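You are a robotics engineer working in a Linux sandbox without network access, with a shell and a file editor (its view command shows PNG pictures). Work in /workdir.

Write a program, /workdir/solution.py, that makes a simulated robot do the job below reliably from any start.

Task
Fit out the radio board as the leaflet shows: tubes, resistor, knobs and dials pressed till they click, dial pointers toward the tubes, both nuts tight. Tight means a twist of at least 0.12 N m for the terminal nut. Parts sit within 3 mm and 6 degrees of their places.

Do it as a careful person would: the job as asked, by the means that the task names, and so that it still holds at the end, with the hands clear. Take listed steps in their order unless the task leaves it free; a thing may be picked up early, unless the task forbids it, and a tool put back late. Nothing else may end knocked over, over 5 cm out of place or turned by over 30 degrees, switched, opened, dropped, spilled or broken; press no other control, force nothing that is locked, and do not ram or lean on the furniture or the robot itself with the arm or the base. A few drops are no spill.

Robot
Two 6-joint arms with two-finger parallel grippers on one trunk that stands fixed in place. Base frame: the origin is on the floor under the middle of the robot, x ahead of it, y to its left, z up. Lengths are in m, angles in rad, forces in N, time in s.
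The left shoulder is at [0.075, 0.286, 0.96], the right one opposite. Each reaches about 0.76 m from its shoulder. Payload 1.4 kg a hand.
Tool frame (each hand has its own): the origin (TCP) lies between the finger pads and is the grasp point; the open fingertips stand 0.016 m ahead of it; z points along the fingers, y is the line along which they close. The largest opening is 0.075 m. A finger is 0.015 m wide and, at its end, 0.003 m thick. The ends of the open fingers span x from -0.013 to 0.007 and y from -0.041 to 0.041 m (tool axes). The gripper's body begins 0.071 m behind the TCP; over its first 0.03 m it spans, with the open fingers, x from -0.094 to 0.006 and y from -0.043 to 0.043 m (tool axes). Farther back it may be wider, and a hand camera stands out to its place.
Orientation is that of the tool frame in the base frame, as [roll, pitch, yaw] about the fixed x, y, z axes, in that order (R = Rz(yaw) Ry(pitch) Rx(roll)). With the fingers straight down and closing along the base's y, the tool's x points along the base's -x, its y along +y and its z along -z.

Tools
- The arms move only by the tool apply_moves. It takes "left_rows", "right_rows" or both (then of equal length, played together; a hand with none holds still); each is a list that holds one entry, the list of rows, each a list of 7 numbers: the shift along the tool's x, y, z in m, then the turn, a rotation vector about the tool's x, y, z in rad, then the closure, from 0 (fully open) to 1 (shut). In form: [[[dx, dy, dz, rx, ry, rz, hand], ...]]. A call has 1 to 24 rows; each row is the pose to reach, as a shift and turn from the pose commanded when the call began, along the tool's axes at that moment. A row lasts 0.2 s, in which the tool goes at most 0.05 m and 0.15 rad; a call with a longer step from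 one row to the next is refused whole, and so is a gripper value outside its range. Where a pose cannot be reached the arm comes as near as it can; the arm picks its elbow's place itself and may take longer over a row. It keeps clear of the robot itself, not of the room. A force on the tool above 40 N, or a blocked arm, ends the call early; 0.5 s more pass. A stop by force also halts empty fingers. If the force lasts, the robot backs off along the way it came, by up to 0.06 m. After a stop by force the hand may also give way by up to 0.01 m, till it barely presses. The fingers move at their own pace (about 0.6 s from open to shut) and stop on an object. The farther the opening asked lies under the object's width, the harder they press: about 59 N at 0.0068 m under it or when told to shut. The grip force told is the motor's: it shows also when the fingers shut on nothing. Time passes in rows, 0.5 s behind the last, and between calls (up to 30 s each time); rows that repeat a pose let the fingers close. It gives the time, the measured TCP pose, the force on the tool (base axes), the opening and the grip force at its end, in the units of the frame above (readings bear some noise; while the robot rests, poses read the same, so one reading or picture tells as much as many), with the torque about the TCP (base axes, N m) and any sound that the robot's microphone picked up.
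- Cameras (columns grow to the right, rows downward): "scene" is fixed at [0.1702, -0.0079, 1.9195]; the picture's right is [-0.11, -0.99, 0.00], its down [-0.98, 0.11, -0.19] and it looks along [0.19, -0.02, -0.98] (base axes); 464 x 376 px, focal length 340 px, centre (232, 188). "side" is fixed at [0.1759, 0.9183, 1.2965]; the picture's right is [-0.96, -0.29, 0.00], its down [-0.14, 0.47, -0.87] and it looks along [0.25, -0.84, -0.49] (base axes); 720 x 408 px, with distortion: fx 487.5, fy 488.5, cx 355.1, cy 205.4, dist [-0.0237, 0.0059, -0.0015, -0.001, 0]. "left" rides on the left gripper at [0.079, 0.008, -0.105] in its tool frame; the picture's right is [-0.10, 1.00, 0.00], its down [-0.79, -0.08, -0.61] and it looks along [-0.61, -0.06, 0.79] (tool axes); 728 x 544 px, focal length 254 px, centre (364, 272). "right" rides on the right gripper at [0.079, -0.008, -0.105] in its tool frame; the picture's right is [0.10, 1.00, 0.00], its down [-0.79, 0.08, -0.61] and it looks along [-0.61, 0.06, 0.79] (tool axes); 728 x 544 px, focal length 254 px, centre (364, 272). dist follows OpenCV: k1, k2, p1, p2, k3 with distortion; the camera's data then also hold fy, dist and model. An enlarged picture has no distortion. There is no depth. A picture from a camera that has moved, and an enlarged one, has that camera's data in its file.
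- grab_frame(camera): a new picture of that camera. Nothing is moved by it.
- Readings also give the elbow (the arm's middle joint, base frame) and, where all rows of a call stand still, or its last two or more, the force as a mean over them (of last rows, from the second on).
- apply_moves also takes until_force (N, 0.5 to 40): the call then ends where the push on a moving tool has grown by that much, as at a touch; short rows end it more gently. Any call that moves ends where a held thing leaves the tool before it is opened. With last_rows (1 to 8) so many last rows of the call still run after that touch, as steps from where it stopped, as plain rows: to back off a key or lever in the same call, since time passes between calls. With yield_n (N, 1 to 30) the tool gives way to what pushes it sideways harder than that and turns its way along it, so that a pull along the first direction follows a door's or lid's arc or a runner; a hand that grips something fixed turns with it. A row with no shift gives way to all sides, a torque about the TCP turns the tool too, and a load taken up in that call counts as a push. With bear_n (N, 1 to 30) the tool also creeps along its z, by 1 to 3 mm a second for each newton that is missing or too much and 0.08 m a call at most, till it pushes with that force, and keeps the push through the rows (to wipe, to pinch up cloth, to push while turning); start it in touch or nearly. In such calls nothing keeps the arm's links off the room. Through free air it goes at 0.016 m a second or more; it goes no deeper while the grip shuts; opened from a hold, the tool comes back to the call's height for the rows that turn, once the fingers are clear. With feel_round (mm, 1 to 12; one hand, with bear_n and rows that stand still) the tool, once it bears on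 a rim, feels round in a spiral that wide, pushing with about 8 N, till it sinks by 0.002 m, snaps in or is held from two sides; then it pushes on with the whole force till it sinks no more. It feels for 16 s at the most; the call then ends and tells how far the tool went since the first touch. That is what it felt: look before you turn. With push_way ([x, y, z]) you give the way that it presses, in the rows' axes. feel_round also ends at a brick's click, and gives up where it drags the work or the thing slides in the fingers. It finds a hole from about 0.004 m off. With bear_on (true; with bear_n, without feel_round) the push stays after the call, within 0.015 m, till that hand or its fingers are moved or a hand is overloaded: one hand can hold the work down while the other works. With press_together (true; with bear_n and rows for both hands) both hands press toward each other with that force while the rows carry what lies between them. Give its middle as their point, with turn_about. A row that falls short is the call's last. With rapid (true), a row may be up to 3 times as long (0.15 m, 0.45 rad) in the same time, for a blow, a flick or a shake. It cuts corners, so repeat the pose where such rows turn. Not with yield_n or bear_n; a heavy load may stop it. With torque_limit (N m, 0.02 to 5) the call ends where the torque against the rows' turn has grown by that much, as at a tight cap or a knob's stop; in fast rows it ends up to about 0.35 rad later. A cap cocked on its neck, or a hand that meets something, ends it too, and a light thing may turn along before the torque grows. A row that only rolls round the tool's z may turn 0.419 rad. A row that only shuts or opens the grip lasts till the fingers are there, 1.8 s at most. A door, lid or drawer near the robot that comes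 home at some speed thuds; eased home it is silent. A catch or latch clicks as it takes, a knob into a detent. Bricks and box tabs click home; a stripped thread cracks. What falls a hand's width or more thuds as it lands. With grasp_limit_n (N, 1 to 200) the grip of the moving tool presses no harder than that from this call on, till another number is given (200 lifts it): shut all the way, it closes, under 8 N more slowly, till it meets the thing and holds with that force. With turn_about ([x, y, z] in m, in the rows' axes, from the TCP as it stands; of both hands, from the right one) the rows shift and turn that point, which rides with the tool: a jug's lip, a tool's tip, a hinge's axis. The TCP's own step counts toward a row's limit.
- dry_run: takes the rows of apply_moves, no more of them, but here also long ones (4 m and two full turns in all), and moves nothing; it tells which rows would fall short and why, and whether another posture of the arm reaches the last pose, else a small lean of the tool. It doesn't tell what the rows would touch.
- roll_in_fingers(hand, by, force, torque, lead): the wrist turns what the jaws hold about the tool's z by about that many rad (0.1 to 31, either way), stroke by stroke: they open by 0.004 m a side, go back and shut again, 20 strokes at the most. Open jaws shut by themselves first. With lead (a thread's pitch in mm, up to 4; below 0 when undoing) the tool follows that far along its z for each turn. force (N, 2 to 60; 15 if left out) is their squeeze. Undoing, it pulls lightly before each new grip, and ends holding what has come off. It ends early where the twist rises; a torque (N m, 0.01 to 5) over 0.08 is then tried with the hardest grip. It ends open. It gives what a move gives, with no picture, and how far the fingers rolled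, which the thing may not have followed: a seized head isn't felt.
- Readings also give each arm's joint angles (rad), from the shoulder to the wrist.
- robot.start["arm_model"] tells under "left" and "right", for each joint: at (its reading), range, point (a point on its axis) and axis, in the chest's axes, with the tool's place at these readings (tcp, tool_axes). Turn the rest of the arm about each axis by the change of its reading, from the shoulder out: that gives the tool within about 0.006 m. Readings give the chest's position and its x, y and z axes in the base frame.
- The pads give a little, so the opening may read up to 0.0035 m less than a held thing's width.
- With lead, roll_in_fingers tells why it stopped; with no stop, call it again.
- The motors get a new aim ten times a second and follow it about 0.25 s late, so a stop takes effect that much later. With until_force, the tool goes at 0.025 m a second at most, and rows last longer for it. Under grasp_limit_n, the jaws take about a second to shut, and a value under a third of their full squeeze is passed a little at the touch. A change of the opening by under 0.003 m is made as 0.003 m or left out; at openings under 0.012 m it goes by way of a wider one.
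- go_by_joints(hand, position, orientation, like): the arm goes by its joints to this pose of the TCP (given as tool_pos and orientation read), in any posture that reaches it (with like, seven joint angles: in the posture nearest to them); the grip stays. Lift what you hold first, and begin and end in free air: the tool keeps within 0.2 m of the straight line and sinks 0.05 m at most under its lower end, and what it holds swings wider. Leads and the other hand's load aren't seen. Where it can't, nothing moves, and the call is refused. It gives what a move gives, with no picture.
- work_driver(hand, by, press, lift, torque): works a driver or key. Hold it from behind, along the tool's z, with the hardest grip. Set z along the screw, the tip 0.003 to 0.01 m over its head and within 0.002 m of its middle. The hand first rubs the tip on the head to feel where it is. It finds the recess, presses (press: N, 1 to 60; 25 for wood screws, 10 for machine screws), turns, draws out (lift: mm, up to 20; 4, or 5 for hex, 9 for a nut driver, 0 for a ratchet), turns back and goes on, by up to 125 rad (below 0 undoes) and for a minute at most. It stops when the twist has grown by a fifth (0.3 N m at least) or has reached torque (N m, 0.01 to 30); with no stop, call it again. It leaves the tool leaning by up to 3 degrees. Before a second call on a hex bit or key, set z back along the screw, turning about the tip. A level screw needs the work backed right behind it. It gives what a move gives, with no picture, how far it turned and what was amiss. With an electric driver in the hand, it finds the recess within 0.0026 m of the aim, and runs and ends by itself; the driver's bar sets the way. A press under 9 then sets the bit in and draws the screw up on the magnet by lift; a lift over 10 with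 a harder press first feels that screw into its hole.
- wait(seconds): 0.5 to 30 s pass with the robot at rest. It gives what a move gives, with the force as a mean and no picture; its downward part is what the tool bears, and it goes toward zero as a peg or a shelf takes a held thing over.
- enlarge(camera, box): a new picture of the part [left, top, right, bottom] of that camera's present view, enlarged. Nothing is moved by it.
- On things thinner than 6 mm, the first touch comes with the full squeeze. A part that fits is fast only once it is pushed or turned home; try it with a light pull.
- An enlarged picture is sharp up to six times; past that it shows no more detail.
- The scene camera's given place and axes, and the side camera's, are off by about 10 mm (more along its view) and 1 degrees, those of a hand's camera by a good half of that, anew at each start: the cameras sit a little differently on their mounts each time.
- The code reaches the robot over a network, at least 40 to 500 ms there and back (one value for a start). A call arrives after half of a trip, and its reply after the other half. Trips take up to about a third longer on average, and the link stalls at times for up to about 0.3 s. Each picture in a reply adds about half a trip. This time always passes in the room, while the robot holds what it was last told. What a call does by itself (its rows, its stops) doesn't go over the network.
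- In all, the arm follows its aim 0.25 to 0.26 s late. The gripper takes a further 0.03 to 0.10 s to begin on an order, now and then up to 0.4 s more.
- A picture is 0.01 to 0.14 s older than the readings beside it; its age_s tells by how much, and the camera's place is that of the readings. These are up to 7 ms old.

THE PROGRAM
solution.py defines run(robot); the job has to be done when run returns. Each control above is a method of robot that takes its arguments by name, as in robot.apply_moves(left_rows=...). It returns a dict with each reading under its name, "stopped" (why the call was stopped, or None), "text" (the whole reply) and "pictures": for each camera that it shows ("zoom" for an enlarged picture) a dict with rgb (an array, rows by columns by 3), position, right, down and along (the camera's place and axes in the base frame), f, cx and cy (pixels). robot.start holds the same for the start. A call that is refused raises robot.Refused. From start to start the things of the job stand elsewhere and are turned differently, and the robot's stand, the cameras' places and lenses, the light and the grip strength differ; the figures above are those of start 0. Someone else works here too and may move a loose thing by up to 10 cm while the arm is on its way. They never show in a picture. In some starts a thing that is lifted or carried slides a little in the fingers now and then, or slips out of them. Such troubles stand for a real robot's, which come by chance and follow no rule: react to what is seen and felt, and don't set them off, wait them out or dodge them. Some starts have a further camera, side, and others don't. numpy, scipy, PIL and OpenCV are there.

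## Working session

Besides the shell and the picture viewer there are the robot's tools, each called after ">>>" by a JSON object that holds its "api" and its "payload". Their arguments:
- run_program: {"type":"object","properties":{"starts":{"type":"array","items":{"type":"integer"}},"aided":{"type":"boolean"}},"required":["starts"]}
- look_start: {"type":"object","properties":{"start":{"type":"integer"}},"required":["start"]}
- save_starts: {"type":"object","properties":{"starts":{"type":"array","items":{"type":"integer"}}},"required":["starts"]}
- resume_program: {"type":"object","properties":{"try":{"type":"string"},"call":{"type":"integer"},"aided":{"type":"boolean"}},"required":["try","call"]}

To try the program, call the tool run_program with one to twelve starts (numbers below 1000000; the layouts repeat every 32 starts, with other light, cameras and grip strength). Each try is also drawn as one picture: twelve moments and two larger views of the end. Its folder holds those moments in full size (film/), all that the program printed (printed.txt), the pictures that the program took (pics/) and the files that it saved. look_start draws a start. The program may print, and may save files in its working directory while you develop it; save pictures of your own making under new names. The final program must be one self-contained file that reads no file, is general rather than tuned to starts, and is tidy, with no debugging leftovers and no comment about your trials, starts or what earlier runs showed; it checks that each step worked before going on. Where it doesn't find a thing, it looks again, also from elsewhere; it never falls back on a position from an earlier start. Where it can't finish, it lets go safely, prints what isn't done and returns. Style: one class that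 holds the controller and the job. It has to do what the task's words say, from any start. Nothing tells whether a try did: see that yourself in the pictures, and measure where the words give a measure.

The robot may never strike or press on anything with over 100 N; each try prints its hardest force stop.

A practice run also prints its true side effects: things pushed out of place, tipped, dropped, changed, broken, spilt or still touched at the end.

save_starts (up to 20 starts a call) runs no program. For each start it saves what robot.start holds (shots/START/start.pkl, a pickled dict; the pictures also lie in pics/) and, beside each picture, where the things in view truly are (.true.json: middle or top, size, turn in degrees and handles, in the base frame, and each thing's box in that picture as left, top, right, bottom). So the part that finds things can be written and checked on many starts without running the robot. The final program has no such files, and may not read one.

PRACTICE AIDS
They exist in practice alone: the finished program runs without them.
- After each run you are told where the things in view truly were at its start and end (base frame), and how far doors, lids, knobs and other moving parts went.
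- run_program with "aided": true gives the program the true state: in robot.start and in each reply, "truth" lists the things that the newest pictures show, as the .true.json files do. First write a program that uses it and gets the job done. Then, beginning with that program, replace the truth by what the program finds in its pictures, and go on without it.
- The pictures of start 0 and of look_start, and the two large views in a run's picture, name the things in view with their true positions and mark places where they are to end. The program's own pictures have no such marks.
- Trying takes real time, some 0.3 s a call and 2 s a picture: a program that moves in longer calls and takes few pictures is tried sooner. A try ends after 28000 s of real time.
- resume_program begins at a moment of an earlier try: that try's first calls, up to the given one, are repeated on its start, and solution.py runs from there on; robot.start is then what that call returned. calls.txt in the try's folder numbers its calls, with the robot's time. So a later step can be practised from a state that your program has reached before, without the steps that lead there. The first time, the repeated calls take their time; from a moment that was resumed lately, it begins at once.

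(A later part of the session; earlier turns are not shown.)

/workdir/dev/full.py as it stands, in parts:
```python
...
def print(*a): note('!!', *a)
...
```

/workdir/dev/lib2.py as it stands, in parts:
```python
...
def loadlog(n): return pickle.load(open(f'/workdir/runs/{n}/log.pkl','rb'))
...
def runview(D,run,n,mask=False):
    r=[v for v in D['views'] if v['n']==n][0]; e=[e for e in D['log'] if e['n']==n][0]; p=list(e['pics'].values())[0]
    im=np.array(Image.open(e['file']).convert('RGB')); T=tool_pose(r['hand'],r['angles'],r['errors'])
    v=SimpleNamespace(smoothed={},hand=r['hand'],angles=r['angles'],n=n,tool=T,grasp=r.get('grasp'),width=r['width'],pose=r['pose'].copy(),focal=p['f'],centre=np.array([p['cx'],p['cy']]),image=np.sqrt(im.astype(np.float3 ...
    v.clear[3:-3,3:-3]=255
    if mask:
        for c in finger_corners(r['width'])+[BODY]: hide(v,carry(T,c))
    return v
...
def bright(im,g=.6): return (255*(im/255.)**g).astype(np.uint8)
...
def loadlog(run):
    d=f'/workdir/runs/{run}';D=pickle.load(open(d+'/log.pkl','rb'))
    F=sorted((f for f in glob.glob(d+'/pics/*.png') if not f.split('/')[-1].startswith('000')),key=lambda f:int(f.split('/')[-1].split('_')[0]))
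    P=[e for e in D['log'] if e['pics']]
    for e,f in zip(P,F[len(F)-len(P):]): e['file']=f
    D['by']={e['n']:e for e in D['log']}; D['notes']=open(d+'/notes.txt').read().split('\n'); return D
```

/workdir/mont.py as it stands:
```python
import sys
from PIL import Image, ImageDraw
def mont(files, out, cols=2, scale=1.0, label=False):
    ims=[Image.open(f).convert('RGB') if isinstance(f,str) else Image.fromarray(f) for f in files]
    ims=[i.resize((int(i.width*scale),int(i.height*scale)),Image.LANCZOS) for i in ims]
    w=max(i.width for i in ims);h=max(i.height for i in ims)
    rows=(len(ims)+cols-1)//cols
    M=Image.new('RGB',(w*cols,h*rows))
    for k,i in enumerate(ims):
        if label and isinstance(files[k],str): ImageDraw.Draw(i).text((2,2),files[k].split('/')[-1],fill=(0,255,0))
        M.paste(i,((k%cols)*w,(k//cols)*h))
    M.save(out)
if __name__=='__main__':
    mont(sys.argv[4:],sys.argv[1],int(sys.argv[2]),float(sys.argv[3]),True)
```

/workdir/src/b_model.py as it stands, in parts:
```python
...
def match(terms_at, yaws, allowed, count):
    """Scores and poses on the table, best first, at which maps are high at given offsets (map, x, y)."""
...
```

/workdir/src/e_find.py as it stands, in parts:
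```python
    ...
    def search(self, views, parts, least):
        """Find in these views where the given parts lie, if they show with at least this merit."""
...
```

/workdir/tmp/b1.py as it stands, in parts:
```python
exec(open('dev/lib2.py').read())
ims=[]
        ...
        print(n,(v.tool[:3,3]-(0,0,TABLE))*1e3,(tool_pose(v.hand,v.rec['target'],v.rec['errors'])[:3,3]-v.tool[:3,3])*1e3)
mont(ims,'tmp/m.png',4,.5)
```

>>> {"api": "run_program", "payload": {"starts": [1,2,3,5,8,10,11,12,13,14,16,19]}}

```text
start 1: the program ran to its end; ended at 1558 s after 879 calls; force stops 0; side effects: none; picture: runs/027_start1/film.png
truly, at the start (base frame, m): radio board middle [0.471, -0.017, 0.762], turned -92.0 degrees; green coil middle [0.361, -0.454, 0.768], turned 40.0 degrees; red coil middle [0.705, -0.339, 0.768], turned 6.0 degrees; blue coil middle [0.635, -0.103, 0.768], turned 61.0 degrees; copper shield can middle [0.635, 0.192, 0.773], turned -120.0 degrees; copper shield can middle [0.421, 0.459, 0.773], turned -93.0 degrees; silvered amplifier tube middle [0.706, 0.35, 0.758], turned 54.0 degrees; silvered amplifier tube middle [0.335, 0.266, 0.758], turned -67.0 degrees; silvered amplifier tube middle [0.641, 0.071, 0.758], turned 143.0 degrees; amber detector tube middle [0.347, 0.345, 0.758], turned -97.0 degrees; silvered amplifier tube middle [0.447, 0.311, 0.758], turned 55.0 degrees; tuning dial middle [0.513, -0.303, 0.752], turned 118.0 degrees; tuning dial middle [0.728, -0.474, 0.752], turned -134.0 degrees; rheostat knob middle [0.436, -0.486, 0.75], turned 159.0 degrees; rheostat knob middle [0.312, -0.182, 0.75], turned -121.0 degrees; terminal nut middle [0.33, -0.121, 0.746], turned -18.0 degrees
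truly, at the end (base frame, m): radio board middle [0.471, -0.017, 0.762], turned -92.0 degrees; green coil middle [0.474, 0.088, 0.794], turned 86.0 degrees; red coil middle [0.471, -0.016, 0.794], turned 87.0 degrees; blue coil middle [0.467, -0.121, 0.794], turned 87.0 degrees; copper shield can middle [0.473, 0.089, 0.797], turned -95.0 degrees; copper shield can middle [0.467, -0.122, 0.797], turned -170.0 degrees; silvered amplifier tube middle [0.537, 0.051, 0.815], turned 139.0 degrees; silvered amplifier tube middle [0.53, -0.159, 0.815], turned -80.0 degrees; silvered amplifier tube middle [0.54, 0.121, 0.815], turned 153.0 degrees; amber detector tube middle [0.532, -0.089, 0.815], turned -180.0 degrees; silvered amplifier tube middle [0.535, -0.019, 0.815], turned 159.0 degrees; tuning dial middle [0.41, 0.035, 0.78], turned -90.0 degrees; tuning dial middle [0.407, -0.065, 0.78], turned -92.0 degrees; rheostat knob middle [0.405, 0.099, 0.778], turned -97.0 degrees; rheostat knob middle [0.397, -0.127, 0.778], turned -67.0 degrees; terminal nut middle [0.411, 0.153, 0.779], turned -60.0 degrees
not done [] troubles 1 bugs 0

start 2: the program ran to its end; ended at 1484 s after 965 calls; force stops 0; side effects: none; picture: runs/027_start2/film.png
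truly, at the start (base frame, m): radio board middle [0.454, -0.053, 0.762], turned -90.0 degrees; green coil middle [0.449, -0.392, 0.768], turned 10.0 degrees; red coil middle [0.396, -0.435, 0.768], turned -164.0 degrees; blue coil middle [0.638, -0.544, 0.768], turned 153.0 degrees; copper shield can middle [0.629, 0.014, 0.773], turned 81.0 degrees; copper shield can middle [0.449, 0.266, 0.773], turned -104.0 degrees; silvered amplifier tube middle [0.73, 0.23, 0.758], turned 102.0 degrees; silvered amplifier tube middle [0.718, 0.427, 0.758], turned 146.0 degrees; silvered amplifier tube middle [0.357, 0.405, 0.758], turned 11.0 degrees; amber detector tube middle [0.484, 0.45, 0.758], turned -26.0 degrees; silvered amplifier tube middle [0.361, 0.252, 0.758], turned -113.0 degrees; tuning dial middle [0.611, -0.188, 0.752], turned 129.0 degrees; tuning dial middle [0.295, -0.158, 0.752], turned 76.0 degrees; rheostat knob middle [0.677, -0.206, 0.75], turned 160.0 degrees; rheostat knob middle [0.661, -0.279, 0.75], turned 158.0 degrees; terminal nut middle [0.666, -0.386, 0.746], turned -45.0 degrees
truly, at the end (base frame, m): radio board middle [0.454, -0.053, 0.762], turned -90.0 degrees; green coil middle [0.453, 0.052, 0.794], turned 94.0 degrees; red coil middle [0.454, -0.053, 0.794], turned -87.0 degrees; blue coil middle [0.454, -0.158, 0.794], turned -89.0 degrees; copper shield can middle [0.452, 0.052, 0.797], turned 22.0 degrees; copper shield can middle [0.455, -0.157, 0.797], turned -99.0 degrees; silvered amplifier tube middle [0.517, 0.087, 0.815], turned 83.0 degrees; silvered amplifier tube middle [0.518, -0.053, 0.815], turned -173.0 degrees; silvered amplifier tube middle [0.518, -0.193, 0.815], turned 118.0 degrees; amber detector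 tube middle [0.518, -0.123, 0.815], turned 174.0 degrees; silvered amplifier tube middle [0.517, 0.017, 0.815], turned -157.0 degrees; tuning dial middle [0.392, -0.003, 0.78], turned -89.0 degrees; tuning dial middle [0.392, -0.103, 0.78], turned -90.0 degrees; rheostat knob middle [0.383, 0.06, 0.778], turned 134.0 degrees; rheostat knob middle [0.384, -0.166, 0.778], turned 123.0 degrees; terminal nut middle [0.45, 0.115, 0.779], turned -79.0 degrees
not done [] troubles 0 bugs 0

start 3: the program ran to its end; ended at 2097 s after 1279 calls; force stops 0; side effects: none; picture: runs/027_start3/film.png
truly, at the start (base frame, m): radio board middle [0.387, 0.015, 0.762], turned -90.0 degrees; green coil middle [0.283, -0.442, 0.768], turned -1.0 degrees; red coil middle [0.499, -0.469, 0.768], turned -99.0 degrees; blue coil middle [0.344, -0.462, 0.768], turned -145.0 degrees; copper shield can middle [0.31, 0.321, 0.773], turned -17.0 degrees; copper shield can middle [0.238, 0.18, 0.773], turned 72.0 degrees; silvered amplifier tube middle [0.589, 0.403, 0.758], turned 22.0 degrees; silvered amplifier tube middle [0.463, 0.328, 0.79], turned -87.0 degrees; silvered amplifier tube middle [0.31, 0.465, 0.758], turned -48.0 degrees; amber detector tube middle [0.566, 0.159, 0.758], turned -54.0 degrees; silvered amplifier tube middle [0.202, 0.306, 0.757], turned -125.0 degrees; tuning dial middle [0.622, -0.29, 0.752], turned 54.0 degrees; tuning dial middle [0.398, -0.322, 0.752], turned -33.0 degrees; rheostat knob middle [0.431, -0.444, 0.75], turned 159.0 degrees; rheostat knob middle [0.634, -0.4, 0.75], turned -26.0 degrees; terminal nut middle [0.318, -0.296, 0.746], turned -52.0 degrees
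truly, at the end (base frame, m): radio board middle [0.387, 0.015, 0.762], turned -90.0 degrees; green coil middle [0.387, 0.12, 0.794], turned 92.0 degrees; red coil middle [0.388, 0.014, 0.794], turned -92.0 degrees; blue coil middle [0.388, -0.091, 0.794], turned -92.0 degrees; copper shield can middle [0.193, 0.214, 0.764], turned 14.0 degrees; copper shield can middle [0.386, -0.09, 0.797], turned 152.0 degrees; silvered amplifier tube middle [0.451, 0.155, 0.815], turned 93.0 degrees; silvered amplifier tube middle [0.451, 0.015, 0.815], turned -125.0 degrees; silvered amplifier tube middle [0.451, 0.085, 0.815], turned -164.0 degrees; amber detector tube middle [0.452, -0.055, 0.815], turned 115.0 degrees; silvered amplifier tube middle [0.452, -0.125, 0.815], turned -131.0 degrees; tuning dial middle [0.325, -0.036, 0.78], turned -89.0 degrees; tuning dial middle [0.325, 0.064, 0.78], turned -90.0 degrees; rheostat knob middle [0.317, 0.127, 0.778], turned -106.0 degrees; rheostat knob middle [0.318, -0.099, 0.778], turned 118.0 degrees; terminal nut middle [0.321, 0.182, 0.779], turned 102.0 degrees
not done [8] troubles 8 bugs 0

start 5: the program ran to its end; ended at 1564 s after 1015 calls; force stops 0; side effects: none; picture: runs/027_start5/film.png
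truly, at the start (base frame, m): radio board middle [0.317, -0.054, 0.762], turned 97.0 degrees; green coil middle [0.387, -0.325, 0.768], turned 157.0 degrees; red coil middle [0.525, -0.147, 0.768], turned -118.0 degrees; blue coil middle [0.643, -0.279, 0.768], turned -104.0 degrees; copper shield can middle [0.249, 0.2, 0.773], turned 85.0 degrees; copper shield can middle [0.222, 0.408, 0.773], turned 107.0 degrees; silvered amplifier tube middle [0.431, 0.497, 0.758], turned 87.0 degrees; silvered amplifier tube middle [0.339, 0.382, 0.758], turned -94.0 degrees; silvered amplifier tube middle [0.651, 0.338, 0.758], turned 76.0 degrees; amber detector tube middle [0.564, 0.057, 0.758], turned 179.0 degrees; silvered amplifier tube middle [0.349, 0.264, 0.758], turned 50.0 degrees; tuning dial middle [0.313, -0.454, 0.752], turned 41.0 degrees; tuning dial middle [0.7, -0.353, 0.752], turned -177.0 degrees; rheostat knob middle [0.602, -0.216, 0.75], turned -71.0 degrees; rheostat knob middle [0.386, -0.493, 0.75], turned 146.0 degrees; terminal nut middle [0.325, -0.383, 0.746], turned 86.0 degrees
truly, at the end (base frame, m): radio board middle [0.317, -0.054, 0.762], turned 97.0 degrees; green coil middle [0.55, -0.076, 0.755], turned 82.0 degrees; red coil middle [0.64, -0.246, 0.755], turned 131.0 degrees; blue coil middle [0.669, -0.286, 0.755], turned -104.0 degrees; copper shield can middle [0.33, -0.158, 0.797], turned 43.0 degrees; copper shield can middle [0.303, 0.05, 0.797], turned 144.0 degrees; silvered amplifier tube middle [0.253, -0.062, 0.815], turned 41.0 degrees; silvered amplifier tube middle [0.262, -0.132, 0.815], turned 51.0 degrees; silvered amplifier tube middle [0.236, 0.077, 0.815], turned 53.0 degrees; amber detector tube middle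 [0.245, 0.007, 0.815], turned 132.0 degrees; silvered amplifier tube middle [0.271, -0.201, 0.815], turned 44.0 degrees; tuning dial middle [0.385, -0.096, 0.78], turned 96.0 degrees; tuning dial middle [0.372, 0.003, 0.78], turned 97.0 degrees; rheostat knob middle [0.372, 0.067, 0.778], turned 92.0 degrees; rheostat knob middle [0.4, -0.158, 0.778], turned -8.0 degrees; terminal nut middle [0.341, -0.221, 0.779], turned 97.0 degrees
not done [5, 6, 7] troubles 26 bugs 0

start 8: the program ran to its end; ended at 1770 s after 1028 calls; force stops 0; side effects: none; picture: runs/027_start8/film.png
truly, at the start (base frame, m): radio board middle [0.485, 0.05, 0.762], turned -90.0 degrees; green coil middle [0.702, -0.218, 0.768], turned 13.0 degrees; red coil middle [0.669, 0.061, 0.768], turned -15.0 degrees; blue coil middle [0.711, -0.301, 0.768], turned 11.0 degrees; copper shield can middle [0.423, 0.292, 0.773], turned -119.0 degrees; copper shield can middle [0.419, 0.469, 0.773], turned 91.0 degrees; silvered amplifier tube middle [0.526, 0.577, 0.758], turned 20.0 degrees; silvered amplifier tube middle [0.632, 0.552, 0.758], turned -129.0 degrees; silvered amplifier tube middle [0.656, 0.227, 0.758], turned 32.0 degrees; amber detector tube middle [0.311, 0.205, 0.758], turned -105.0 degrees; silvered amplifier tube middle [0.731, 0.421, 0.758], turned -46.0 degrees; tuning dial middle [0.643, -0.074, 0.752], turned -81.0 degrees; tuning dial middle [0.453, -0.354, 0.752], turned -56.0 degrees; rheostat knob middle [0.43, -0.175, 0.75], turned -117.0 degrees; rheostat knob middle [0.342, -0.424, 0.75], turned 145.0 degrees; terminal nut middle [0.339, -0.327, 0.746], turned 88.0 degrees
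truly, at the end (base frame, m): radio board middle [0.485, 0.05, 0.762], turned -90.0 degrees; green coil middle [0.486, 0.156, 0.794], turned 90.0 degrees; red coil middle [0.485, 0.051, 0.794], turned 91.0 degrees; blue coil middle [0.484, -0.054, 0.794], turned -90.0 degrees; copper shield can middle [0.485, 0.155, 0.797], turned -173.0 degrees; copper shield can middle [0.485, -0.054, 0.797], turned 4.0 degrees; silvered amplifier tube middle [0.549, -0.09, 0.815], turned 169.0 degrees; silvered amplifier tube middle [0.549, 0.05, 0.815], turned -126.0 degrees; silvered amplifier tube middle [0.549, 0.19, 0.815], turned 63.0 degrees; amber detector tube middle [0.549, -0.02, 0.815], turned 175.0 degrees; silvered amplifier tube middle [0.549, 0.12, 0.815], turned -158.0 degrees; tuning dial middle [0.423, 0.1, 0.78], turned -93.0 degrees; tuning dial middle [0.423, 0.0, 0.78], turned -90.0 degrees; rheostat knob middle [0.415, 0.163, 0.778], turned -95.0 degrees; rheostat knob middle [0.415, -0.063, 0.778], turned -134.0 degrees; terminal nut middle [0.419, 0.218, 0.779], turned -143.0 degrees
not done [] troubles 9 bugs 0

start 10: the program ran to its end; ended at 1285 s after 848 calls; force stops 0; side effects: none; picture: runs/027_start10/film.png
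truly, at the start (base frame, m): radio board middle [0.481, -0.045, 0.762], turned -94.0 degrees; green coil middle [0.36, -0.526, 0.768], turned -155.0 degrees; red coil middle [0.409, -0.278, 0.768], turned 93.0 degrees; blue coil middle [0.534, -0.399, 0.768], turned -70.0 degrees; copper shield can middle [0.674, 0.019, 0.773], turned 21.0 degrees; copper shield can middle [0.357, 0.412, 0.773], turned -15.0 degrees; silvered amplifier tube middle [0.493, 0.471, 0.758], turned 30.0 degrees; silvered amplifier tube middle [0.409, 0.22, 0.758], turned -22.0 degrees; silvered amplifier tube middle [0.34, 0.22, 0.758], turned -89.0 degrees; amber detector tube middle [0.757, 0.378, 0.758], turned 138.0 degrees; silvered amplifier tube middle [0.714, 0.246, 0.758], turned -33.0 degrees; tuning dial middle [0.362, -0.429, 0.752], turned 153.0 degrees; tuning dial middle [0.445, -0.503, 0.752], turned -137.0 degrees; rheostat knob middle [0.63, -0.188, 0.75], turned 172.0 degrees; rheostat knob middle [0.323, -0.086, 0.75], turned 38.0 degrees; terminal nut middle [0.673, -0.293, 0.746], turned -96.0 degrees
truly, at the end (base frame, m): radio board middle [0.481, -0.045, 0.762], turned -94.0 degrees; green coil middle [0.488, 0.06, 0.794], turned -94.0 degrees; red coil middle [0.481, -0.045, 0.794], turned 81.0 degrees; blue coil middle [0.665, -0.318, 0.755], turned 72.0 degrees; copper shield can middle [0.488, 0.06, 0.797], turned 82.0 degrees; copper shield can middle [0.473, -0.149, 0.797], turned 10.0 degrees; silvered amplifier tube middle [0.535, -0.189, 0.815], turned 129.0 degrees; silvered amplifier tube middle [0.55, 0.02, 0.815], turned -146.0 degrees; silvered amplifier tube middle [0.545, -0.05, 0.815], turned 163.0 degrees; amber detector tube middle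 [0.54, -0.119, 0.815], turned -124.0 degrees; silvered amplifier tube middle [0.555, 0.09, 0.815], turned 61.0 degrees; tuning dial middle [0.415, -0.09, 0.78], turned -96.0 degrees; tuning dial middle [0.422, 0.009, 0.78], turned -92.0 degrees; rheostat knob middle [0.419, 0.073, 0.778], turned 105.0 degrees; rheostat knob middle [0.403, -0.153, 0.778], turned -43.0 degrees; terminal nut middle [0.673, -0.293, 0.746], turned -96.0 degrees
not done [7, 10, 11] troubles 24 bugs 0

start 11: the program ran to its end; ended at 2673 s after 1407 calls; force stops 4, the hardest at 40 N; side effects: none; picture: runs/027_start11/film.png
truly, at the start (base frame, m): radio board middle [0.376, -0.024, 0.762], turned 91.0 degrees; green coil middle [0.437, -0.522, 0.768], turned 148.0 degrees; red coil middle [0.525, -0.256, 0.755], turned 2.0 degrees; blue coil middle [0.607, -0.49, 0.768], turned 59.0 degrees; copper shield can middle [0.418, 0.464, 0.773], turned 145.0 degrees; copper shield can middle [0.342, 0.242, 0.773], turned 53.0 degrees; silvered amplifier tube middle [0.539, 0.055, 0.758], turned -140.0 degrees; silvered amplifier tube middle [0.371, 0.392, 0.758], turned -62.0 degrees; silvered amplifier tube middle [0.234, 0.404, 0.758], turned 177.0 degrees; amber detector tube middle [0.664, 0.31, 0.758], turned 145.0 degrees; silvered amplifier tube middle [0.553, 0.188, 0.758], turned 24.0 degrees; tuning dial middle [0.548, -0.162, 0.752], turned 135.0 degrees; tuning dial middle [0.706, -0.365, 0.752], turned 17.0 degrees; rheostat knob middle [0.394, -0.275, 0.75], turned -153.0 degrees; rheostat knob middle [0.385, -0.422, 0.75], turned 177.0 degrees; terminal nut middle [0.428, -0.37, 0.746], turned 162.0 degrees
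truly, at the end (base frame, m): radio board middle [0.375, -0.024, 0.762], turned 91.0 degrees; green coil middle [0.376, -0.128, 0.794], turned -89.0 degrees; red coil middle [0.374, -0.024, 0.794], turned 92.0 degrees; blue coil middle [0.373, 0.082, 0.794], turned -90.0 degrees; copper shield can middle [0.373, 0.081, 0.797], turned -169.0 degrees; copper shield can middle [0.377, -0.128, 0.797], turned -3.0 degrees; silvered amplifier tube middle [0.311, -0.025, 0.815], turned 51.0 degrees; silvered amplifier tube middle [0.312, -0.095, 0.815], turned 42.0 degrees; silvered amplifier tube middle [0.313, -0.165, 0.815], turned 106.0 degrees; amber detector tube middle [0.31, 0.045, 0.815], turned 78.0 degrees; silvered amplifier tube middle [0.309, 0.115, 0.815], turned 73.0 degrees; tuning dial middle [0.437, -0.073, 0.78], turned 90.0 degrees; tuning dial middle [0.712, -0.352, 0.752], turned 18.0 degrees; rheostat knob middle [0.446, -0.136, 0.778], turned -177.0 degrees; rheostat knob middle [0.443, 0.09, 0.778], turned 11.0 degrees; terminal nut middle [0.443, -0.191, 0.779], turned -95.0 degrees
not done [16] troubles 15 bugs 0

start 12: the program ran to its end; ended at 1806 s after 1120 calls; force stops 0; side effects: none; picture: runs/027_start12/film.png
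truly, at the start (base frame, m): radio board middle [0.485, -0.05, 0.762], turned -90.0 degrees; green coil middle [0.571, -0.527, 0.768], turned -68.0 degrees; red coil middle [0.677, -0.319, 0.768], turned -81.0 degrees; blue coil middle [0.334, -0.459, 0.768], turned -34.0 degrees; copper shield can middle [0.376, 0.194, 0.773], turned -93.0 degrees; copper shield can middle [0.415, 0.403, 0.773], turned -41.0 degrees; silvered amplifier tube middle [0.684, 0.247, 0.758], turned -142.0 degrees; silvered amplifier tube middle [0.353, 0.275, 0.758], turned -78.0 degrees; silvered amplifier tube middle [0.658, 0.02, 0.758], turned 67.0 degrees; amber detector tube middle [0.764, 0.398, 0.758], turned 30.0 degrees; silvered amplifier tube middle [0.678, 0.13, 0.758], turned -156.0 degrees; tuning dial middle [0.654, -0.208, 0.752], turned -53.0 degrees; tuning dial middle [0.448, -0.299, 0.752], turned 103.0 degrees; rheostat knob middle [0.797, -0.338, 0.75], turned -116.0 degrees; rheostat knob middle [0.337, -0.134, 0.75], turned 117.0 degrees; terminal nut middle [0.536, -0.411, 0.746], turned -147.0 degrees
truly, at the end (base frame, m): radio board middle [0.484, -0.05, 0.762], turned -90.0 degrees; green coil middle [0.484, 0.055, 0.794], turned 89.0 degrees; red coil middle [0.485, -0.049, 0.794], turned -90.0 degrees; blue coil middle [0.485, -0.154, 0.794], turned 90.0 degrees; copper shield can middle [0.484, 0.055, 0.797], turned -30.0 degrees; copper shield can middle [0.483, -0.154, 0.797], turned -121.0 degrees; silvered amplifier tube middle [0.548, -0.05, 0.815], turned -171.0 degrees; silvered amplifier tube middle [0.548, -0.19, 0.815], turned 94.0 degrees; silvered amplifier tube middle [0.548, 0.09, 0.815], turned 121.0 degrees; amber detector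 tube middle [0.548, -0.12, 0.815], turned -41.0 degrees; silvered amplifier tube middle [0.548, 0.02, 0.815], turned 108.0 degrees; tuning dial middle [0.422, 0.0, 0.78], turned -91.0 degrees; tuning dial middle [0.422, -0.1, 0.78], turned -88.0 degrees; rheostat knob middle [0.414, 0.063, 0.778], turned -111.0 degrees; rheostat knob middle [0.414, -0.163, 0.778], turned 0.0 degrees; terminal nut middle [0.481, 0.118, 0.779], turned -134.0 degrees
not done [] troubles 1 bugs 0

start 13: the program ran to its end; ended at 2464 s after 1430 calls; force stops 0; side effects: none; picture: runs/027_start13/film.png
truly, at the start (base frame, m): radio board middle [0.534, 0.033, 0.762], turned -89.0 degrees; green coil middle [0.487, -0.344, 0.768], turned -67.0 degrees; red coil middle [0.601, -0.411, 0.768], turned -176.0 degrees; blue coil middle [0.521, -0.2, 0.768], turned -21.0 degrees; copper shield can middle [0.393, 0.322, 0.773], turned 1.0 degrees; copper shield can middle [0.473, 0.398, 0.773], turned 70.0 degrees; silvered amplifier tube middle [0.607, 0.547, 0.758], turned -90.0 degrees; silvered amplifier tube middle [0.477, 0.518, 0.758], turned 12.0 degrees; silvered amplifier tube middle [0.699, 0.15, 0.758], turned 75.0 degrees; amber detector tube middle [0.493, 0.27, 0.758], turned 105.0 degrees; silvered amplifier tube middle [0.781, 0.39, 0.758], turned 55.0 degrees; tuning dial middle [0.366, 0.011, 0.752], turned 135.0 degrees; tuning dial middle [0.391, -0.353, 0.752], turned 58.0 degrees; rheostat knob middle [0.527, -0.289, 0.75], turned 105.0 degrees; rheostat knob middle [0.476, -0.399, 0.75], turned 104.0 degrees; terminal nut middle [0.426, -0.454, 0.746], turned -42.0 degrees
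truly, at the end (base frame, m): radio board middle [0.534, 0.033, 0.762], turned -89.0 degrees; green coil middle [0.532, 0.139, 0.794], turned -88.0 degrees; red coil middle [0.534, 0.034, 0.794], turned -88.0 degrees; blue coil middle [0.536, -0.072, 0.794], turned -84.0 degrees; copper shield can middle [0.347, 0.158, 0.764], turned -14.0 degrees; copper shield can middle [0.531, 0.139, 0.797], turned 97.0 degrees; silvered amplifier tube middle [0.596, 0.105, 0.815], turned -144.0 degrees; silvered amplifier tube middle [0.601, -0.105, 0.815], turned 105.0 degrees; silvered amplifier tube middle [0.594, 0.175, 0.815], turned -147.0 degrees; amber detector tube middle [0.599, -0.035, 0.815], turned 174.0 degrees; silvered amplifier tube middle [0.598, 0.035, 0.815], turned -47.0 degrees; tuning dial middle [0.47, 0.082, 0.78], turned -89.0 degrees; tuning dial middle [0.473, -0.018, 0.78], turned -90.0 degrees; rheostat knob middle [0.461, 0.145, 0.778], turned 90.0 degrees; rheostat knob middle [0.466, -0.081, 0.778], turned 170.0 degrees; terminal nut middle [0.464, 0.2, 0.779], turned 61.0 degrees
not done [9] troubles 7 bugs 0

start 14: the program ran to its end; ended at 1860 s after 1025 calls; force stops 0; side effects: none; picture: runs/027_start14/film.png
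truly, at the start (base frame, m): radio board middle [0.528, 0.069, 0.762], turned -88.0 degrees; green coil middle [0.737, -0.276, 0.768], turned -32.0 degrees; red coil middle [0.415, -0.217, 0.768], turned 148.0 degrees; blue coil middle [0.35, -0.402, 0.768], turned 159.0 degrees; copper shield can middle [0.357, 0.252, 0.773], turned -169.0 degrees; copper shield can middle [0.793, 0.438, 0.773], turned 179.0 degrees; silvered amplifier tube middle [0.62, 0.581, 0.758], turned -161.0 degrees; silvered amplifier tube middle [0.404, 0.541, 0.758], turned 10.0 degrees; silvered amplifier tube middle [0.733, 0.323, 0.758], turned -168.0 degrees; amber detector tube middle [0.397, 0.368, 0.758], turned 16.0 degrees; silvered amplifier tube middle [0.31, 0.338, 0.758], turned -91.0 degrees; tuning dial middle [0.734, -0.366, 0.752], turned -99.0 degrees; tuning dial middle [0.337, -0.075, 0.752], turned 126.0 degrees; rheostat knob middle [0.309, 0.045, 0.75], turned -105.0 degrees; rheostat knob middle [0.621, -0.418, 0.75], turned 75.0 degrees; terminal nut middle [0.48, -0.221, 0.746], turned 103.0 degrees
truly, at the end (base frame, m): radio board middle [0.528, 0.069, 0.762], turned -88.0 degrees; green coil middle [0.439, -0.363, 0.755], turned -49.0 degrees; red coil middle [0.528, 0.07, 0.794], turned -88.0 degrees; blue coil middle [0.531, -0.035, 0.794], turned -88.0 degrees; copper shield can middle [0.531, -0.035, 0.797], turned 125.0 degrees; copper shield can middle [0.524, 0.175, 0.797], turned -130.0 degrees; silvered amplifier tube middle [0.59, 0.141, 0.815], turned -149.0 degrees; silvered amplifier tube middle [0.592, 0.071, 0.815], turned -150.0 degrees; silvered amplifier tube middle [0.587, 0.211, 0.815], turned 142.0 degrees; amber detector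 tube middle [0.594, 0.001, 0.815], turned 170.0 degrees; silvered amplifier tube middle [0.596, -0.069, 0.815], turned 149.0 degrees; tuning dial middle [0.464, 0.117, 0.78], turned -92.0 degrees; tuning dial middle [0.467, 0.017, 0.78], turned -89.0 degrees; rheostat knob middle [0.461, -0.046, 0.778], turned 19.0 degrees; rheostat knob middle [0.454, 0.18, 0.778], turned 166.0 degrees; terminal nut middle [0.52, 0.237, 0.779], turned 101.0 degrees
not done [5] troubles 10 bugs 0

start 16: the program ran to its end; ended at 3805 s after 2047 calls; force stops 0; side effects: none; picture: runs/027_start16/film.png
truly, at the start (base frame, m): radio board middle [0.311, 0.008, 0.762], turned -92.0 degrees; green coil middle [0.438, -0.429, 0.768], turned 159.0 degrees; red coil middle [0.511, -0.018, 0.768], turned 98.0 degrees; blue coil middle [0.35, -0.23, 0.768], turned -153.0 degrees; copper shield can middle [0.584, 0.454, 0.773], turned 16.0 degrees; copper shield can middle [0.333, 0.341, 0.773], turned 22.0 degrees; silvered amplifier tube middle [0.522, 0.094, 0.758], turned -120.0 degrees; silvered amplifier tube middle [0.534, 0.199, 0.758], turned 77.0 degrees; silvered amplifier tube middle [0.329, 0.5, 0.758], turned 155.0 degrees; amber detector tube middle [0.612, 0.271, 0.758], turned -33.0 degrees; silvered amplifier tube middle [0.242, 0.286, 0.758], turned -176.0 degrees; tuning dial middle [0.311, -0.322, 0.752], turned -94.0 degrees; tuning dial middle [0.418, -0.329, 0.752], turned -149.0 degrees; rheostat knob middle [0.372, -0.496, 0.75], turned 151.0 degrees; rheostat knob middle [0.454, -0.15, 0.75], turned -70.0 degrees; terminal nut middle [0.274, -0.433, 0.746], turned -121.0 degrees
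truly, at the end (base frame, m): radio board middle [0.313, 0.009, 0.762], turned -93.0 degrees; green coil middle [0.318, 0.114, 0.794], turned -92.0 degrees; red coil middle [0.313, 0.009, 0.794], turned 88.0 degrees; blue coil middle [0.308, -0.096, 0.794], turned -94.0 degrees; copper shield can middle [0.308, -0.095, 0.797], turned 0.0 degrees; copper shield can middle [0.318, 0.114, 0.797], turned 176.0 degrees; silvered amplifier tube middle [0.38, 0.076, 0.815], turned 71.0 degrees; silvered amplifier tube middle [0.384, 0.145, 0.815], turned -74.0 degrees; silvered amplifier tube middle [0.37, -0.134, 0.815], turned 45.0 degrees; amber detector tube middle [0.373, -0.064, 0.815], turned -177.0 degrees; silvered amplifier tube middle [0.377, 0.006, 0.815], turned -149.0 degrees; tuning dial middle [0.249, -0.038, 0.78], turned -89.0 degrees; tuning dial middle [0.254, 0.062, 0.78], turned -92.0 degrees; rheostat knob middle [0.237, -0.101, 0.778], turned -134.0 degrees; rheostat knob middle [0.249, 0.125, 0.778], turned -84.0 degrees; terminal nut middle [0.255, 0.181, 0.779], turned 171.0 degrees
not done [12] troubles 11 bugs 0

start 19: the program ran to its end; ended at 1842 s after 982 calls; force stops 0; side effects: none; picture: runs/027_start19/film.png
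truly, at the start (base frame, m): radio board middle [0.479, -0.007, 0.762], turned -91.0 degrees; green coil middle [0.634, -0.17, 0.768], turned 52.0 degrees; red coil middle [0.374, -0.234, 0.768], turned 10.0 degrees; blue coil middle [0.634, 0.004, 0.768], turned 147.0 degrees; copper shield can middle [0.35, 0.445, 0.773], turned -125.0 degrees; copper shield can middle [0.337, 0.173, 0.773], turned -91.0 degrees; silvered amplifier tube middle [0.446, 0.493, 0.758], turned 112.0 degrees; silvered amplifier tube middle [0.357, 0.348, 0.758], turned -96.0 degrees; silvered amplifier tube middle [0.558, 0.482, 0.758], turned -163.0 degrees; amber detector tube middle [0.69, 0.313, 0.758], turned 152.0 degrees; silvered amplifier tube middle [0.443, 0.318, 0.757], turned 149.0 degrees; tuning dial middle [0.369, -0.378, 0.752], turned 44.0 degrees; tuning dial middle [0.417, -0.474, 0.752], turned -37.0 degrees; rheostat knob middle [0.485, -0.467, 0.75], turned 150.0 degrees; rheostat knob middle [0.339, 0.029, 0.75], turned -8.0 degrees; terminal nut middle [0.775, -0.376, 0.746], turned -125.0 degrees
truly, at the end (base frame, m): radio board middle [0.477, -0.006, 0.762], turned -91.0 degrees; green coil middle [0.479, 0.099, 0.794], turned 89.0 degrees; red coil middle [0.478, -0.006, 0.794], turned 88.0 degrees; blue coil middle [0.476, -0.111, 0.794], turned 89.0 degrees; copper shield can middle [0.475, -0.111, 0.797], turned -113.0 degrees; copper shield can middle [0.478, 0.099, 0.797], turned -139.0 degrees; silvered amplifier tube middle [0.539, -0.147, 0.815], turned 146.0 degrees; silvered amplifier tube middle [0.541, -0.007, 0.815], turned -157.0 degrees; silvered amplifier tube middle [0.544, 0.132, 0.815], turned 130.0 degrees; amber detector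 tube middle [0.54, -0.077, 0.815], turned -155.0 degrees; silvered amplifier tube middle [0.543, 0.062, 0.815], turned -126.0 degrees; tuning dial middle [0.414, -0.055, 0.78], turned -90.0 degrees; tuning dial middle [0.416, 0.045, 0.78], turned -90.0 degrees; rheostat knob middle [0.409, 0.108, 0.778], turned -112.0 degrees; rheostat knob middle [0.405, -0.118, 0.778], turned -97.0 degrees; terminal nut middle [0.414, 0.163, 0.779], turned -60.0 degrees
not done [] troubles 1 bugs 0
```

```bash
cd /workdir && cat > dev/tr.py <<'E'
import sys,glob,re
for d in sorted(glob.glob(f'/workdir/runs/{sys.argv[1]}_start*'),key=lambda d:int(d.split('start')[1])):
    L=open(d+'/notes.txt').read().split('\n'); part=''; out=[]
    for l in L:
        if ' == ' in l: part=l.split()[2]
        if '!!' in l or 'BUG' in l:
            t=re.sub(r'stopped in row \d+ \((\w)\w+ hand\)',r'\1',l.split('!! ')[-1].replace('silvered tube','silv')).split(';')[0][:48]
            if out and out[-1][1:3]==[part,t]: out[-1][3]+=1
            else: out.append([l.split()[0],part,t,1])
    print(d.split('_')[-1])
    for n,p,t,k in out: print('   ',n,'#'+p,t,'x%d'%k if k>1 else '')
E
python dev/tr.py 027
```

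```text
start1
    281 #5 green coil: it is no longer where it was 
start2
start3
    169 #2 silv: the fingers did not close on it properly x2
    313 #3 silv: the way leads out of reach 
    574 #8 can: l: the held thing left the tool 
    651 #8 can: it is not to be found x4
start5
    278 #4 amber tube: it does not show in the fingers 
    394 #5 green coil: it does not go into its place 
    395 #5 green coil: there is no room to put it down x4
    395 #5 Drawing back: there is no room to put it down x3
    471 #6 red coil: it does not go into its place 
    472 #6 red coil: there is no room to put it down x4
    472 #6 Drawing back: there is no room to put it down x3
    477 #7 blue coil: it is no longer where it was 
    478 #7 blue coil: there is no room to put it down x4
    479 #7 Drawing back: there is no room to put it down x3
    627 #11 nut: r: the held thing left the tool 
start8
    78 # red coil: it is no longer where it was 
    140 #1 silv: the way leads out of reach 
    344 #6 red coil: the way leads out of reach x2
    414 #7 blue coil: it is no longer where it was 
    921 #15 dial: the way leads out of reach 
    932 #15 dial: it is no longer where it was x3
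start10
    510 #7 blue coil: it does not go into its place 
    511 #7 blue coil: there is no room to put it down x4
    511 #7 Drawing back: there is no room to put it down x3
    594 #10 resistor: it is no longer where it was 
    595 #10 resistor: there is no room to put it down x4
    596 #10 Drawing back: there is no room to put it down x3
    601 #11 nut: it is no longer where it was 
    602 #11 nut: there is no room to put it down x4
    602 #11 Drawing back: there is no room to put it down x3
start11
    165 # resistor: no grasp reaches it x3
    501 #4 amber tube: it does not show in the fingers 
    845 #10 resistor: the way leads out of reach x2
    995 #11 nut: the board does not show where it was x2
    1342 #16 dial: r: the force on the tool passed its limit  x3
    1379 #16 dial: it is no longer where it was 
    1391 #16 dial: the way leads out of reach 
    1397 #16 dial: it is no longer where it was 
    1405 #16 dial: r: the force on the tool passed its limit  
start12
    221 #1 silv: it has shifted in the fingers 
start13
    266 #3 silv: l: the held thing left the tool 
    610 #9 can: l: the held thing left the tool 
    690 #9 can: it is not to be found x4
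    1173 #12 nut: it is out of reach 
start14
    335 #5 green coil: there is no room to put it down x4
    335 #5 Drawing back: there is no room to put it down x3
    461 #8 can: the way leads out of reach x2
    580 #10 resistor: it does not click 
start16
    137 #1 silv: l: the held thing left the tool 
    400 #8 can: it does not sit right 
    496 #11 nut: it is no longer where it was 
    518 #11 nut: there is no free way 
    733 #12 nut: r: the held thing left the tool 
    794 #12 nut: the board does not show where it was 
    1139 #12 nut: it does not get tight x3
    1885 #12 nut: the board does not show where it was 
    1905 #13 knob: the fingers did not close on it properly 
start19
    513 #10 resistor: it does not click 
```

```bash
cd /workdir && cat > dev/nt.py <<'E'
import sys,re
run,a,b=sys.argv[1],int(sys.argv[2]),int(sys.argv[3]); skip=sys.argv[4] if len(sys.argv)>4 else '^$'
for l in open(f'/workdir/runs/{run}/notes.txt'):
    m=re.match(r'(\d+) ',l)
    if m and a<=int(m[1])<=b and not re.search(skip,l): print(l.rstrip()[:140])
E
python dev/nt.py 027_start5 325 395 'board|see|no room|destin'; echo; python dev/nt.py 027_start10 440 511 'board|see|no room|held|destin'; echo; python dev/nt.py 027_start14 315 336 'board|see|no room'
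```

```text
327  near [0.7 -1.4 -0.2]
328 gripped 28.80
330   held [0.8 0.8 0.3 0.2 -0.9 0.0] (0.85 0.85) 0.00
330 insert lean 2 to 28 cam 2 tilt 1
334   held [0.7 0.7 0.5 0.2 -0.7 -0.0] (0.90 0.90) 0.00
334  align [0.2 1.8 -0.2] [0.5 -0.4 0.1]
336   held [0.7 0.8 0.5 0.3 -0.7 -0.0] (0.89 0.89) 0.00
336  align [-0.1 0.1 -1.0] [0.1 -0.1 0.0]
339   held [0.7 0.8 0.5 0.3 -0.6 -0.0] (0.89 0.89) 0.00
339  probe [0.2 -0.2 11.1] (0.60 -0.50 7.70) (None None)
342   held [0.6 0.8 0.5 0.3 -0.6 0.0] (0.90 0.90) 0.00
342  align [0.6 0.9 -1.4] [0.2 0.0 -0.1]
344   held [0.7 0.7 0.6 0.3 -0.7 -0.0] (0.90 0.90) 0.00
344  align [0.1 -0.8 0.8] [-0.0 -0.2 0.0]
347   held [0.6 0.8 0.5 0.2 -0.6 -0.0] (0.89 0.89) 0.00
347  probe [0.3 -1.4 11.1] (-1.10 -1.30 6.60) (None None)
350   held [0.6 0.7 0.6 0.2 -0.6 -0.0] (0.88 0.88) 0.00
350  align [0.3 -2.4 0.1] [-0.3 -0.1 0.2]
352   held [0.6 0.7 0.5 0.2 -0.6 -0.0] (0.89 0.89) 0.00
352  align [0.4 0.6 0.4] [-0.1 -0.1 -0.2]
355   held [0.6 0.8 0.5 0.3 -0.5 -0.0] (0.89 0.89) 0.00
355  probe [0.6 1.8 11.2] (0.00 -0.50 8.20) (None None)
358   held [0.6 0.7 0.5 0.2 -0.6 -0.0] (0.89 0.89) 0.00
358  align [-1.3 1.4 -0.3] [0.2 -0.1 -0.4]
360   held [0.5 0.7 0.5 0.2 -0.5 -0.0] (0.90 0.89) 0.00
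360  align [1.3 -0.9 0.6] [-0.1 -0.1 -0.1]
362   held [0.6 0.7 0.6 0.2 -0.5 -0.0] (0.90 0.90) 0.00
362  align [0.7 0.2 -0.2] [-0.1 0.0 0.4]
365   held [0.5 0.7 0.6 0.3 -0.5 -0.0] (0.90 0.90) 0.00
365  probe [0.7 0.8 11.2] (-0.10 -0.20 7.30) (None None)
368   held [0.5 0.7 0.5 0.3 -0.4 -0.0] (0.89 0.90) 0.00
368  align [1.2 1.0 -0.2] [-0.0 -0.2 0.2]
370   held [0.5 0.7 0.5 0.3 -0.5 -0.0] (0.91 0.91) 0.00
370  align [-0.2 -1.2 -0.1] [-0.1 0.2 0.2]
372   held [0.5 0.7 0.5 0.3 -0.5 -0.0] (0.89 0.89) 0.00
372  align [-1.2 1.3 0.1] [0.2 0.0 -0.3]
374   held [0.5 0.7 0.6 0.3 -0.4 -0.0] (0.89 0.90) 0.00
374  align [-0.3 0.6 0.2] [0.0 -0.1 0.2]
377   held [0.5 0.7 0.5 0.2 -0.4 -0.0] (0.87 0.87) 0.00
377  probe [-0.7 0.4 11.2] (-0.80 -0.50 7.40) (None None)
380   held [0.5 0.7 0.6 0.3 -0.4 -0.0] (0.88 0.88) 0.00
380  align [-1.2 1.3 -0.1] [-0.2 -0.0 0.0]
382   held [0.5 0.6 0.6 0.2 -0.4 -0.0] (0.90 0.90) 0.00
382  align [-0.2 -0.7 0.5] [0.0 -0.1 -0.1]
385   held [0.4 0.7 0.5 0.3 -0.3 -0.0] (0.89 0.88) 0.00
385  probe [0.7 -1.7 11.2] (-0.60 -0.40 8.80) (None None)
388   held [0.4 0.7 0.5 0.3 -0.4 -0.0] (0.90 0.90) 0.00
388  align [-0.6 -2.8 0.8] [0.2 -0.1 -0.0]
390   held [0.4 0.7 0.5 0.2 -0.3 -0.0] (0.90 0.90) 0.00
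390  align [-0.4 -0.6 -0.3] [-0.0 -0.1 -0.1]
393   held [0.4 0.8 0.5 0.3 -0.4 -0.0] (0.87 0.87) 0.00
393  probe [1.2 0.9 11.1] (1.20 -0.10 7.30) (None None)
394 !! green coil: it does not go into its place
395 == 6 red coil t 562.10 cpu 63.52

442  align [1.0 -2.3 -1.7] [0.9 -0.2 0.0]
444  align [-0.4 0.6 -0.1] [-0.1 0.0 -2.6]
446  align [0.3 -0.9 -0.8] [0.2 0.1 -3.0]
448  align [0.4 0.1 -0.2] [-0.1 0.1 -1.6]
451  probe [-0.6 0.4 9.6] (-2.90 -0.40 6.10) (None None)
454  align [-0.6 0.4 -0.1] [-0.4 -0.1 -2.8]
456  align [1.0 -0.8 -1.8] [0.2 0.2 0.2]
458  align [-1.3 0.5 0.8] [-0.0 0.2 -0.1]
460  align [0.3 0.2 1.4] [0.1 -0.3 0.0]
463  probe [-0.7 0.9 9.5] (-5.20 -2.50 5.70) (None None)
466  align [-1.3 0.3 1.5] [-0.1 -0.2 16.3]
468  align [-0.2 0.3 -0.5] [0.1 0.1 -18.1]
470  align [0.7 0.4 -0.0] [-0.1 -0.0 -5.5]
472  align [-1.0 0.8 0.6] [-0.2 -0.1 -2.8]
474  align [-0.5 -0.3 -1.2] [0.3 -0.1 -0.1]
477  probe [0.5 -1.5 8.4] (-0.80 -0.30 5.40) (None None)
480  align [1.3 -1.2 -1.1] [0.3 -0.3 -0.1]
482  align [-1.4 -0.4 0.6] [0.1 0.2 -0.1]
484  align [-0.1 0.7 0.4] [-0.3 0.1 0.2]
487  probe [0.6 1.1 9.6] (0.80 1.50 8.30) (None None)
490  align [0.6 2.2 0.7] [-0.4 0.1 -0.1]
492  align [-0.0 -0.8 0.3] [-0.1 -0.0 0.1]
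495  probe [-0.7 -1.5 8.4] (-5.30 -3.70 5.80) (None None)
498  align [0.1 -3.0 0.3] [0.0 -0.0 -1.0]
500  align [0.3 -0.9 0.7] [-0.0 -0.0 1.4]
503  probe [-0.2 2.1 9.8] (0.70 1.10 7.50) (None None)
506  align [-0.4 -0.9 -0.1] [0.1 0.2 1.3]
509  probe [-0.7 2.0 10.7] (-5.10 -1.90 5.40) (None None)
510 !! blue coil: it does not go into its place
511 == 8 can t 731.90 cpu 92.79

315 == 5 green coil t 560.50 cpu 65.73
318 examine right (0.71) 1.18 [-1.9 3.5 3.1]
320 examine right (0.88) 0.64 [0.1 -3.4 1.0]
322 examine right (0.88) 0.79 [0.8 -1.0 0.4]
322 plan l:(0 99.00) r:(1849 0.06) direct (0.09 right)
322 grasp right lean 51 to 10 cam 51 tilt -0
332  near [2.5 -0.4 -0.9]
333 gripped 28.80
335   held [0.7 0.6 0.8 -0.1 -1.1 84.0] (0.79 0.79) 11.55
335 destination inf
335 destination inf
335 destination inf
335 destination inf
335 destination inf
335 destination inf
335 destination inf
335 destination inf
335 == 6 red coil t 594.50 cpu 75.92
```

```bash
cd /workdir && python dev/nt.py 027_start5 305 327 'board' ; python dev/nt.py 027_start10 420 470 'board|see'; cat > tmp/b2.py <<'E'
exec(open('dev/lib2.py').read())
ims=[]
for run,ns in (('027_start5',(317,330,336,339)),('027_start10',(427,448,451,466)),('027_start14',(318,320,322,335))):
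    D=loadlog(run)
    for n in ns:
        n=min((v['n'] for v in D['views']),key=lambda k:abs(k-n))
        v=runview(D,run,n); im=bright(v.rgb); cv2.putText(im,str(n),(10,40),0,1.2,(255,255,0),2); ims.append(im)
mont(ims,'tmp/m.png',4,.6)
E
python tmp/b2.py
```

```text
306   held [-0.3 5.4 1.4 2.2 -1.1 0.0] (0.82 0.85) 0
306  align [4.5 -0.1 -1.1] [-1.9 0.1 0.0]
308   held [-0.3 5.2 1.6 1.9 -1.3 0.0] (0.79 0.81) 0
308  align [0.7 0.6 -1.5] [-0.0 -0.1 -0.0]
311   held [-0.3 5.1 1.7 1.7 -1.3 0.0] (0.76 0.77) 0
311  probe [-1.1 0.3 8.4] (1.90 -3.70 0.60) (None None)
313  press (0 0 -13) None (0.40 -1.50 14.40) None
314  press (0 0 -19) snap (0.30 0.20 18.60) None
317 == 5 green coil t 464.30 cpu 50.41
319 examine left (0.88) 3.38 [3.0 2.9 1.5]
319 plan l:(0 99.00) r:(1513 0.00) direct (0.02 right)
319 grasp right lean 2 to 84 cam 2 tilt 0
323   see [-1.4 -4.0 1.0 0.1 -0.3 -0.1] 0.84
325   see [-0.1 -1.8 0.1 0.2 -0.1 0.1] 0.84
327   see [-0.2 0.1 -0.1 0.2 -0.0 0.2] 0.89
327  near [0.7 -1.4 -0.2]
421   held [-0.2 0.7 0.1 0.1 0.1 -0.0] (0.89 0.89) 2.07
421  probe [0.6 -1.3 4.0] (0.20 -0.30 2.60) (None None)
426 seated [0.4 -1.9 1.8 0.3 0.0 0.1] 0.85
426 == 7 blue coil t 630.60 cpu 77.33
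428 examine right (0.94) 5.55 [-2.2 -1.2 1.6]
428 plan l:(0 99.00) r:(1459 0.00) direct (0.03 right)
428 grasp right lean 39 to 16 cam 39 tilt -0
435  near [0.4 -0.8 0.5]
436 gripped 28.60
438   held [0.4 1.1 0.2 0.0 -0.4 0.0] (0.85 0.85) 5.50
438 destination 0.03
438 insert lean 39 to -10 cam 39 tilt 0
442   held [0.4 1.1 0.2 0.1 -0.4 -0.0] (0.85 0.85) 1.31
442  align [1.0 -2.3 -1.7] [0.9 -0.2 0.0]
444   held [0.4 1.0 0.3 0.1 -0.4 2.4] (0.86 0.86) 5.61
444  align [-0.4 0.6 -0.1] [-0.1 0.0 -2.6]
446   held [0.4 1.0 0.3 0.2 -0.4 2.4] (0.86 0.86) 2.97
446  align [0.3 -0.9 -0.8] [0.2 0.1 -3.0]
448   held [0.5 1.2 0.2 0.2 -0.4 -0.0] (0.86 0.86) 5.89
448  align [0.4 0.1 -0.2] [-0.1 0.1 -1.6]
451   held [0.5 1.0 0.3 0.1 -0.3 -0.0] (0.85 0.85) 2.20
451  probe [-0.6 0.4 9.6] (-2.90 -0.40 6.10) (None None)
454   held [0.5 1.1 0.3 0.2 -0.4 1.2] (0.87 0.87) 4.87
454  align [-0.6 0.4 -0.1] [-0.4 -0.1 -2.8]
456   held [0.5 1.2 0.2 0.2 -0.3 -0.0] (0.86 0.86) 2.78
456  align [1.0 -0.8 -1.8] [0.2 0.2 0.2]
458   held [0.5 1.1 0.3 0.2 -0.4 -0.0] (0.86 0.86) 5.15
458  align [-1.3 0.5 0.8] [-0.0 0.2 -0.1]
460   held [0.5 1.2 0.2 0.2 -0.3 -0.0] (0.86 0.85) 4.45
460  align [0.3 0.2 1.4] [0.1 -0.3 0.0]
463   held [0.4 1.0 0.3 0.1 -0.3 -1.2] (0.86 0.86) 3.70
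463  probe [-0.7 0.9 9.5] (-5.20 -2.50 5.70) (None None)
466   held [0.4 1.1 0.2 0.2 -0.3 -15.0] (0.86 0.86) 6.63
466  align [-1.3 0.3 1.5] [-0.1 -0.2 16.3]
468   held [0.0 1.3 0.2 0.1 -0.3 18.1] (0.84 0.84) 4.11
468  align [-0.2 0.3 -0.5] [0.1 0.1 -18.1]
470   held [0.5 1.1 0.2 0.2 -0.4 -0.0] (0.86 0.86) 3.90
470  align [0.7 0.4 -0.0] [-0.1 -0.0 -5.5]
```

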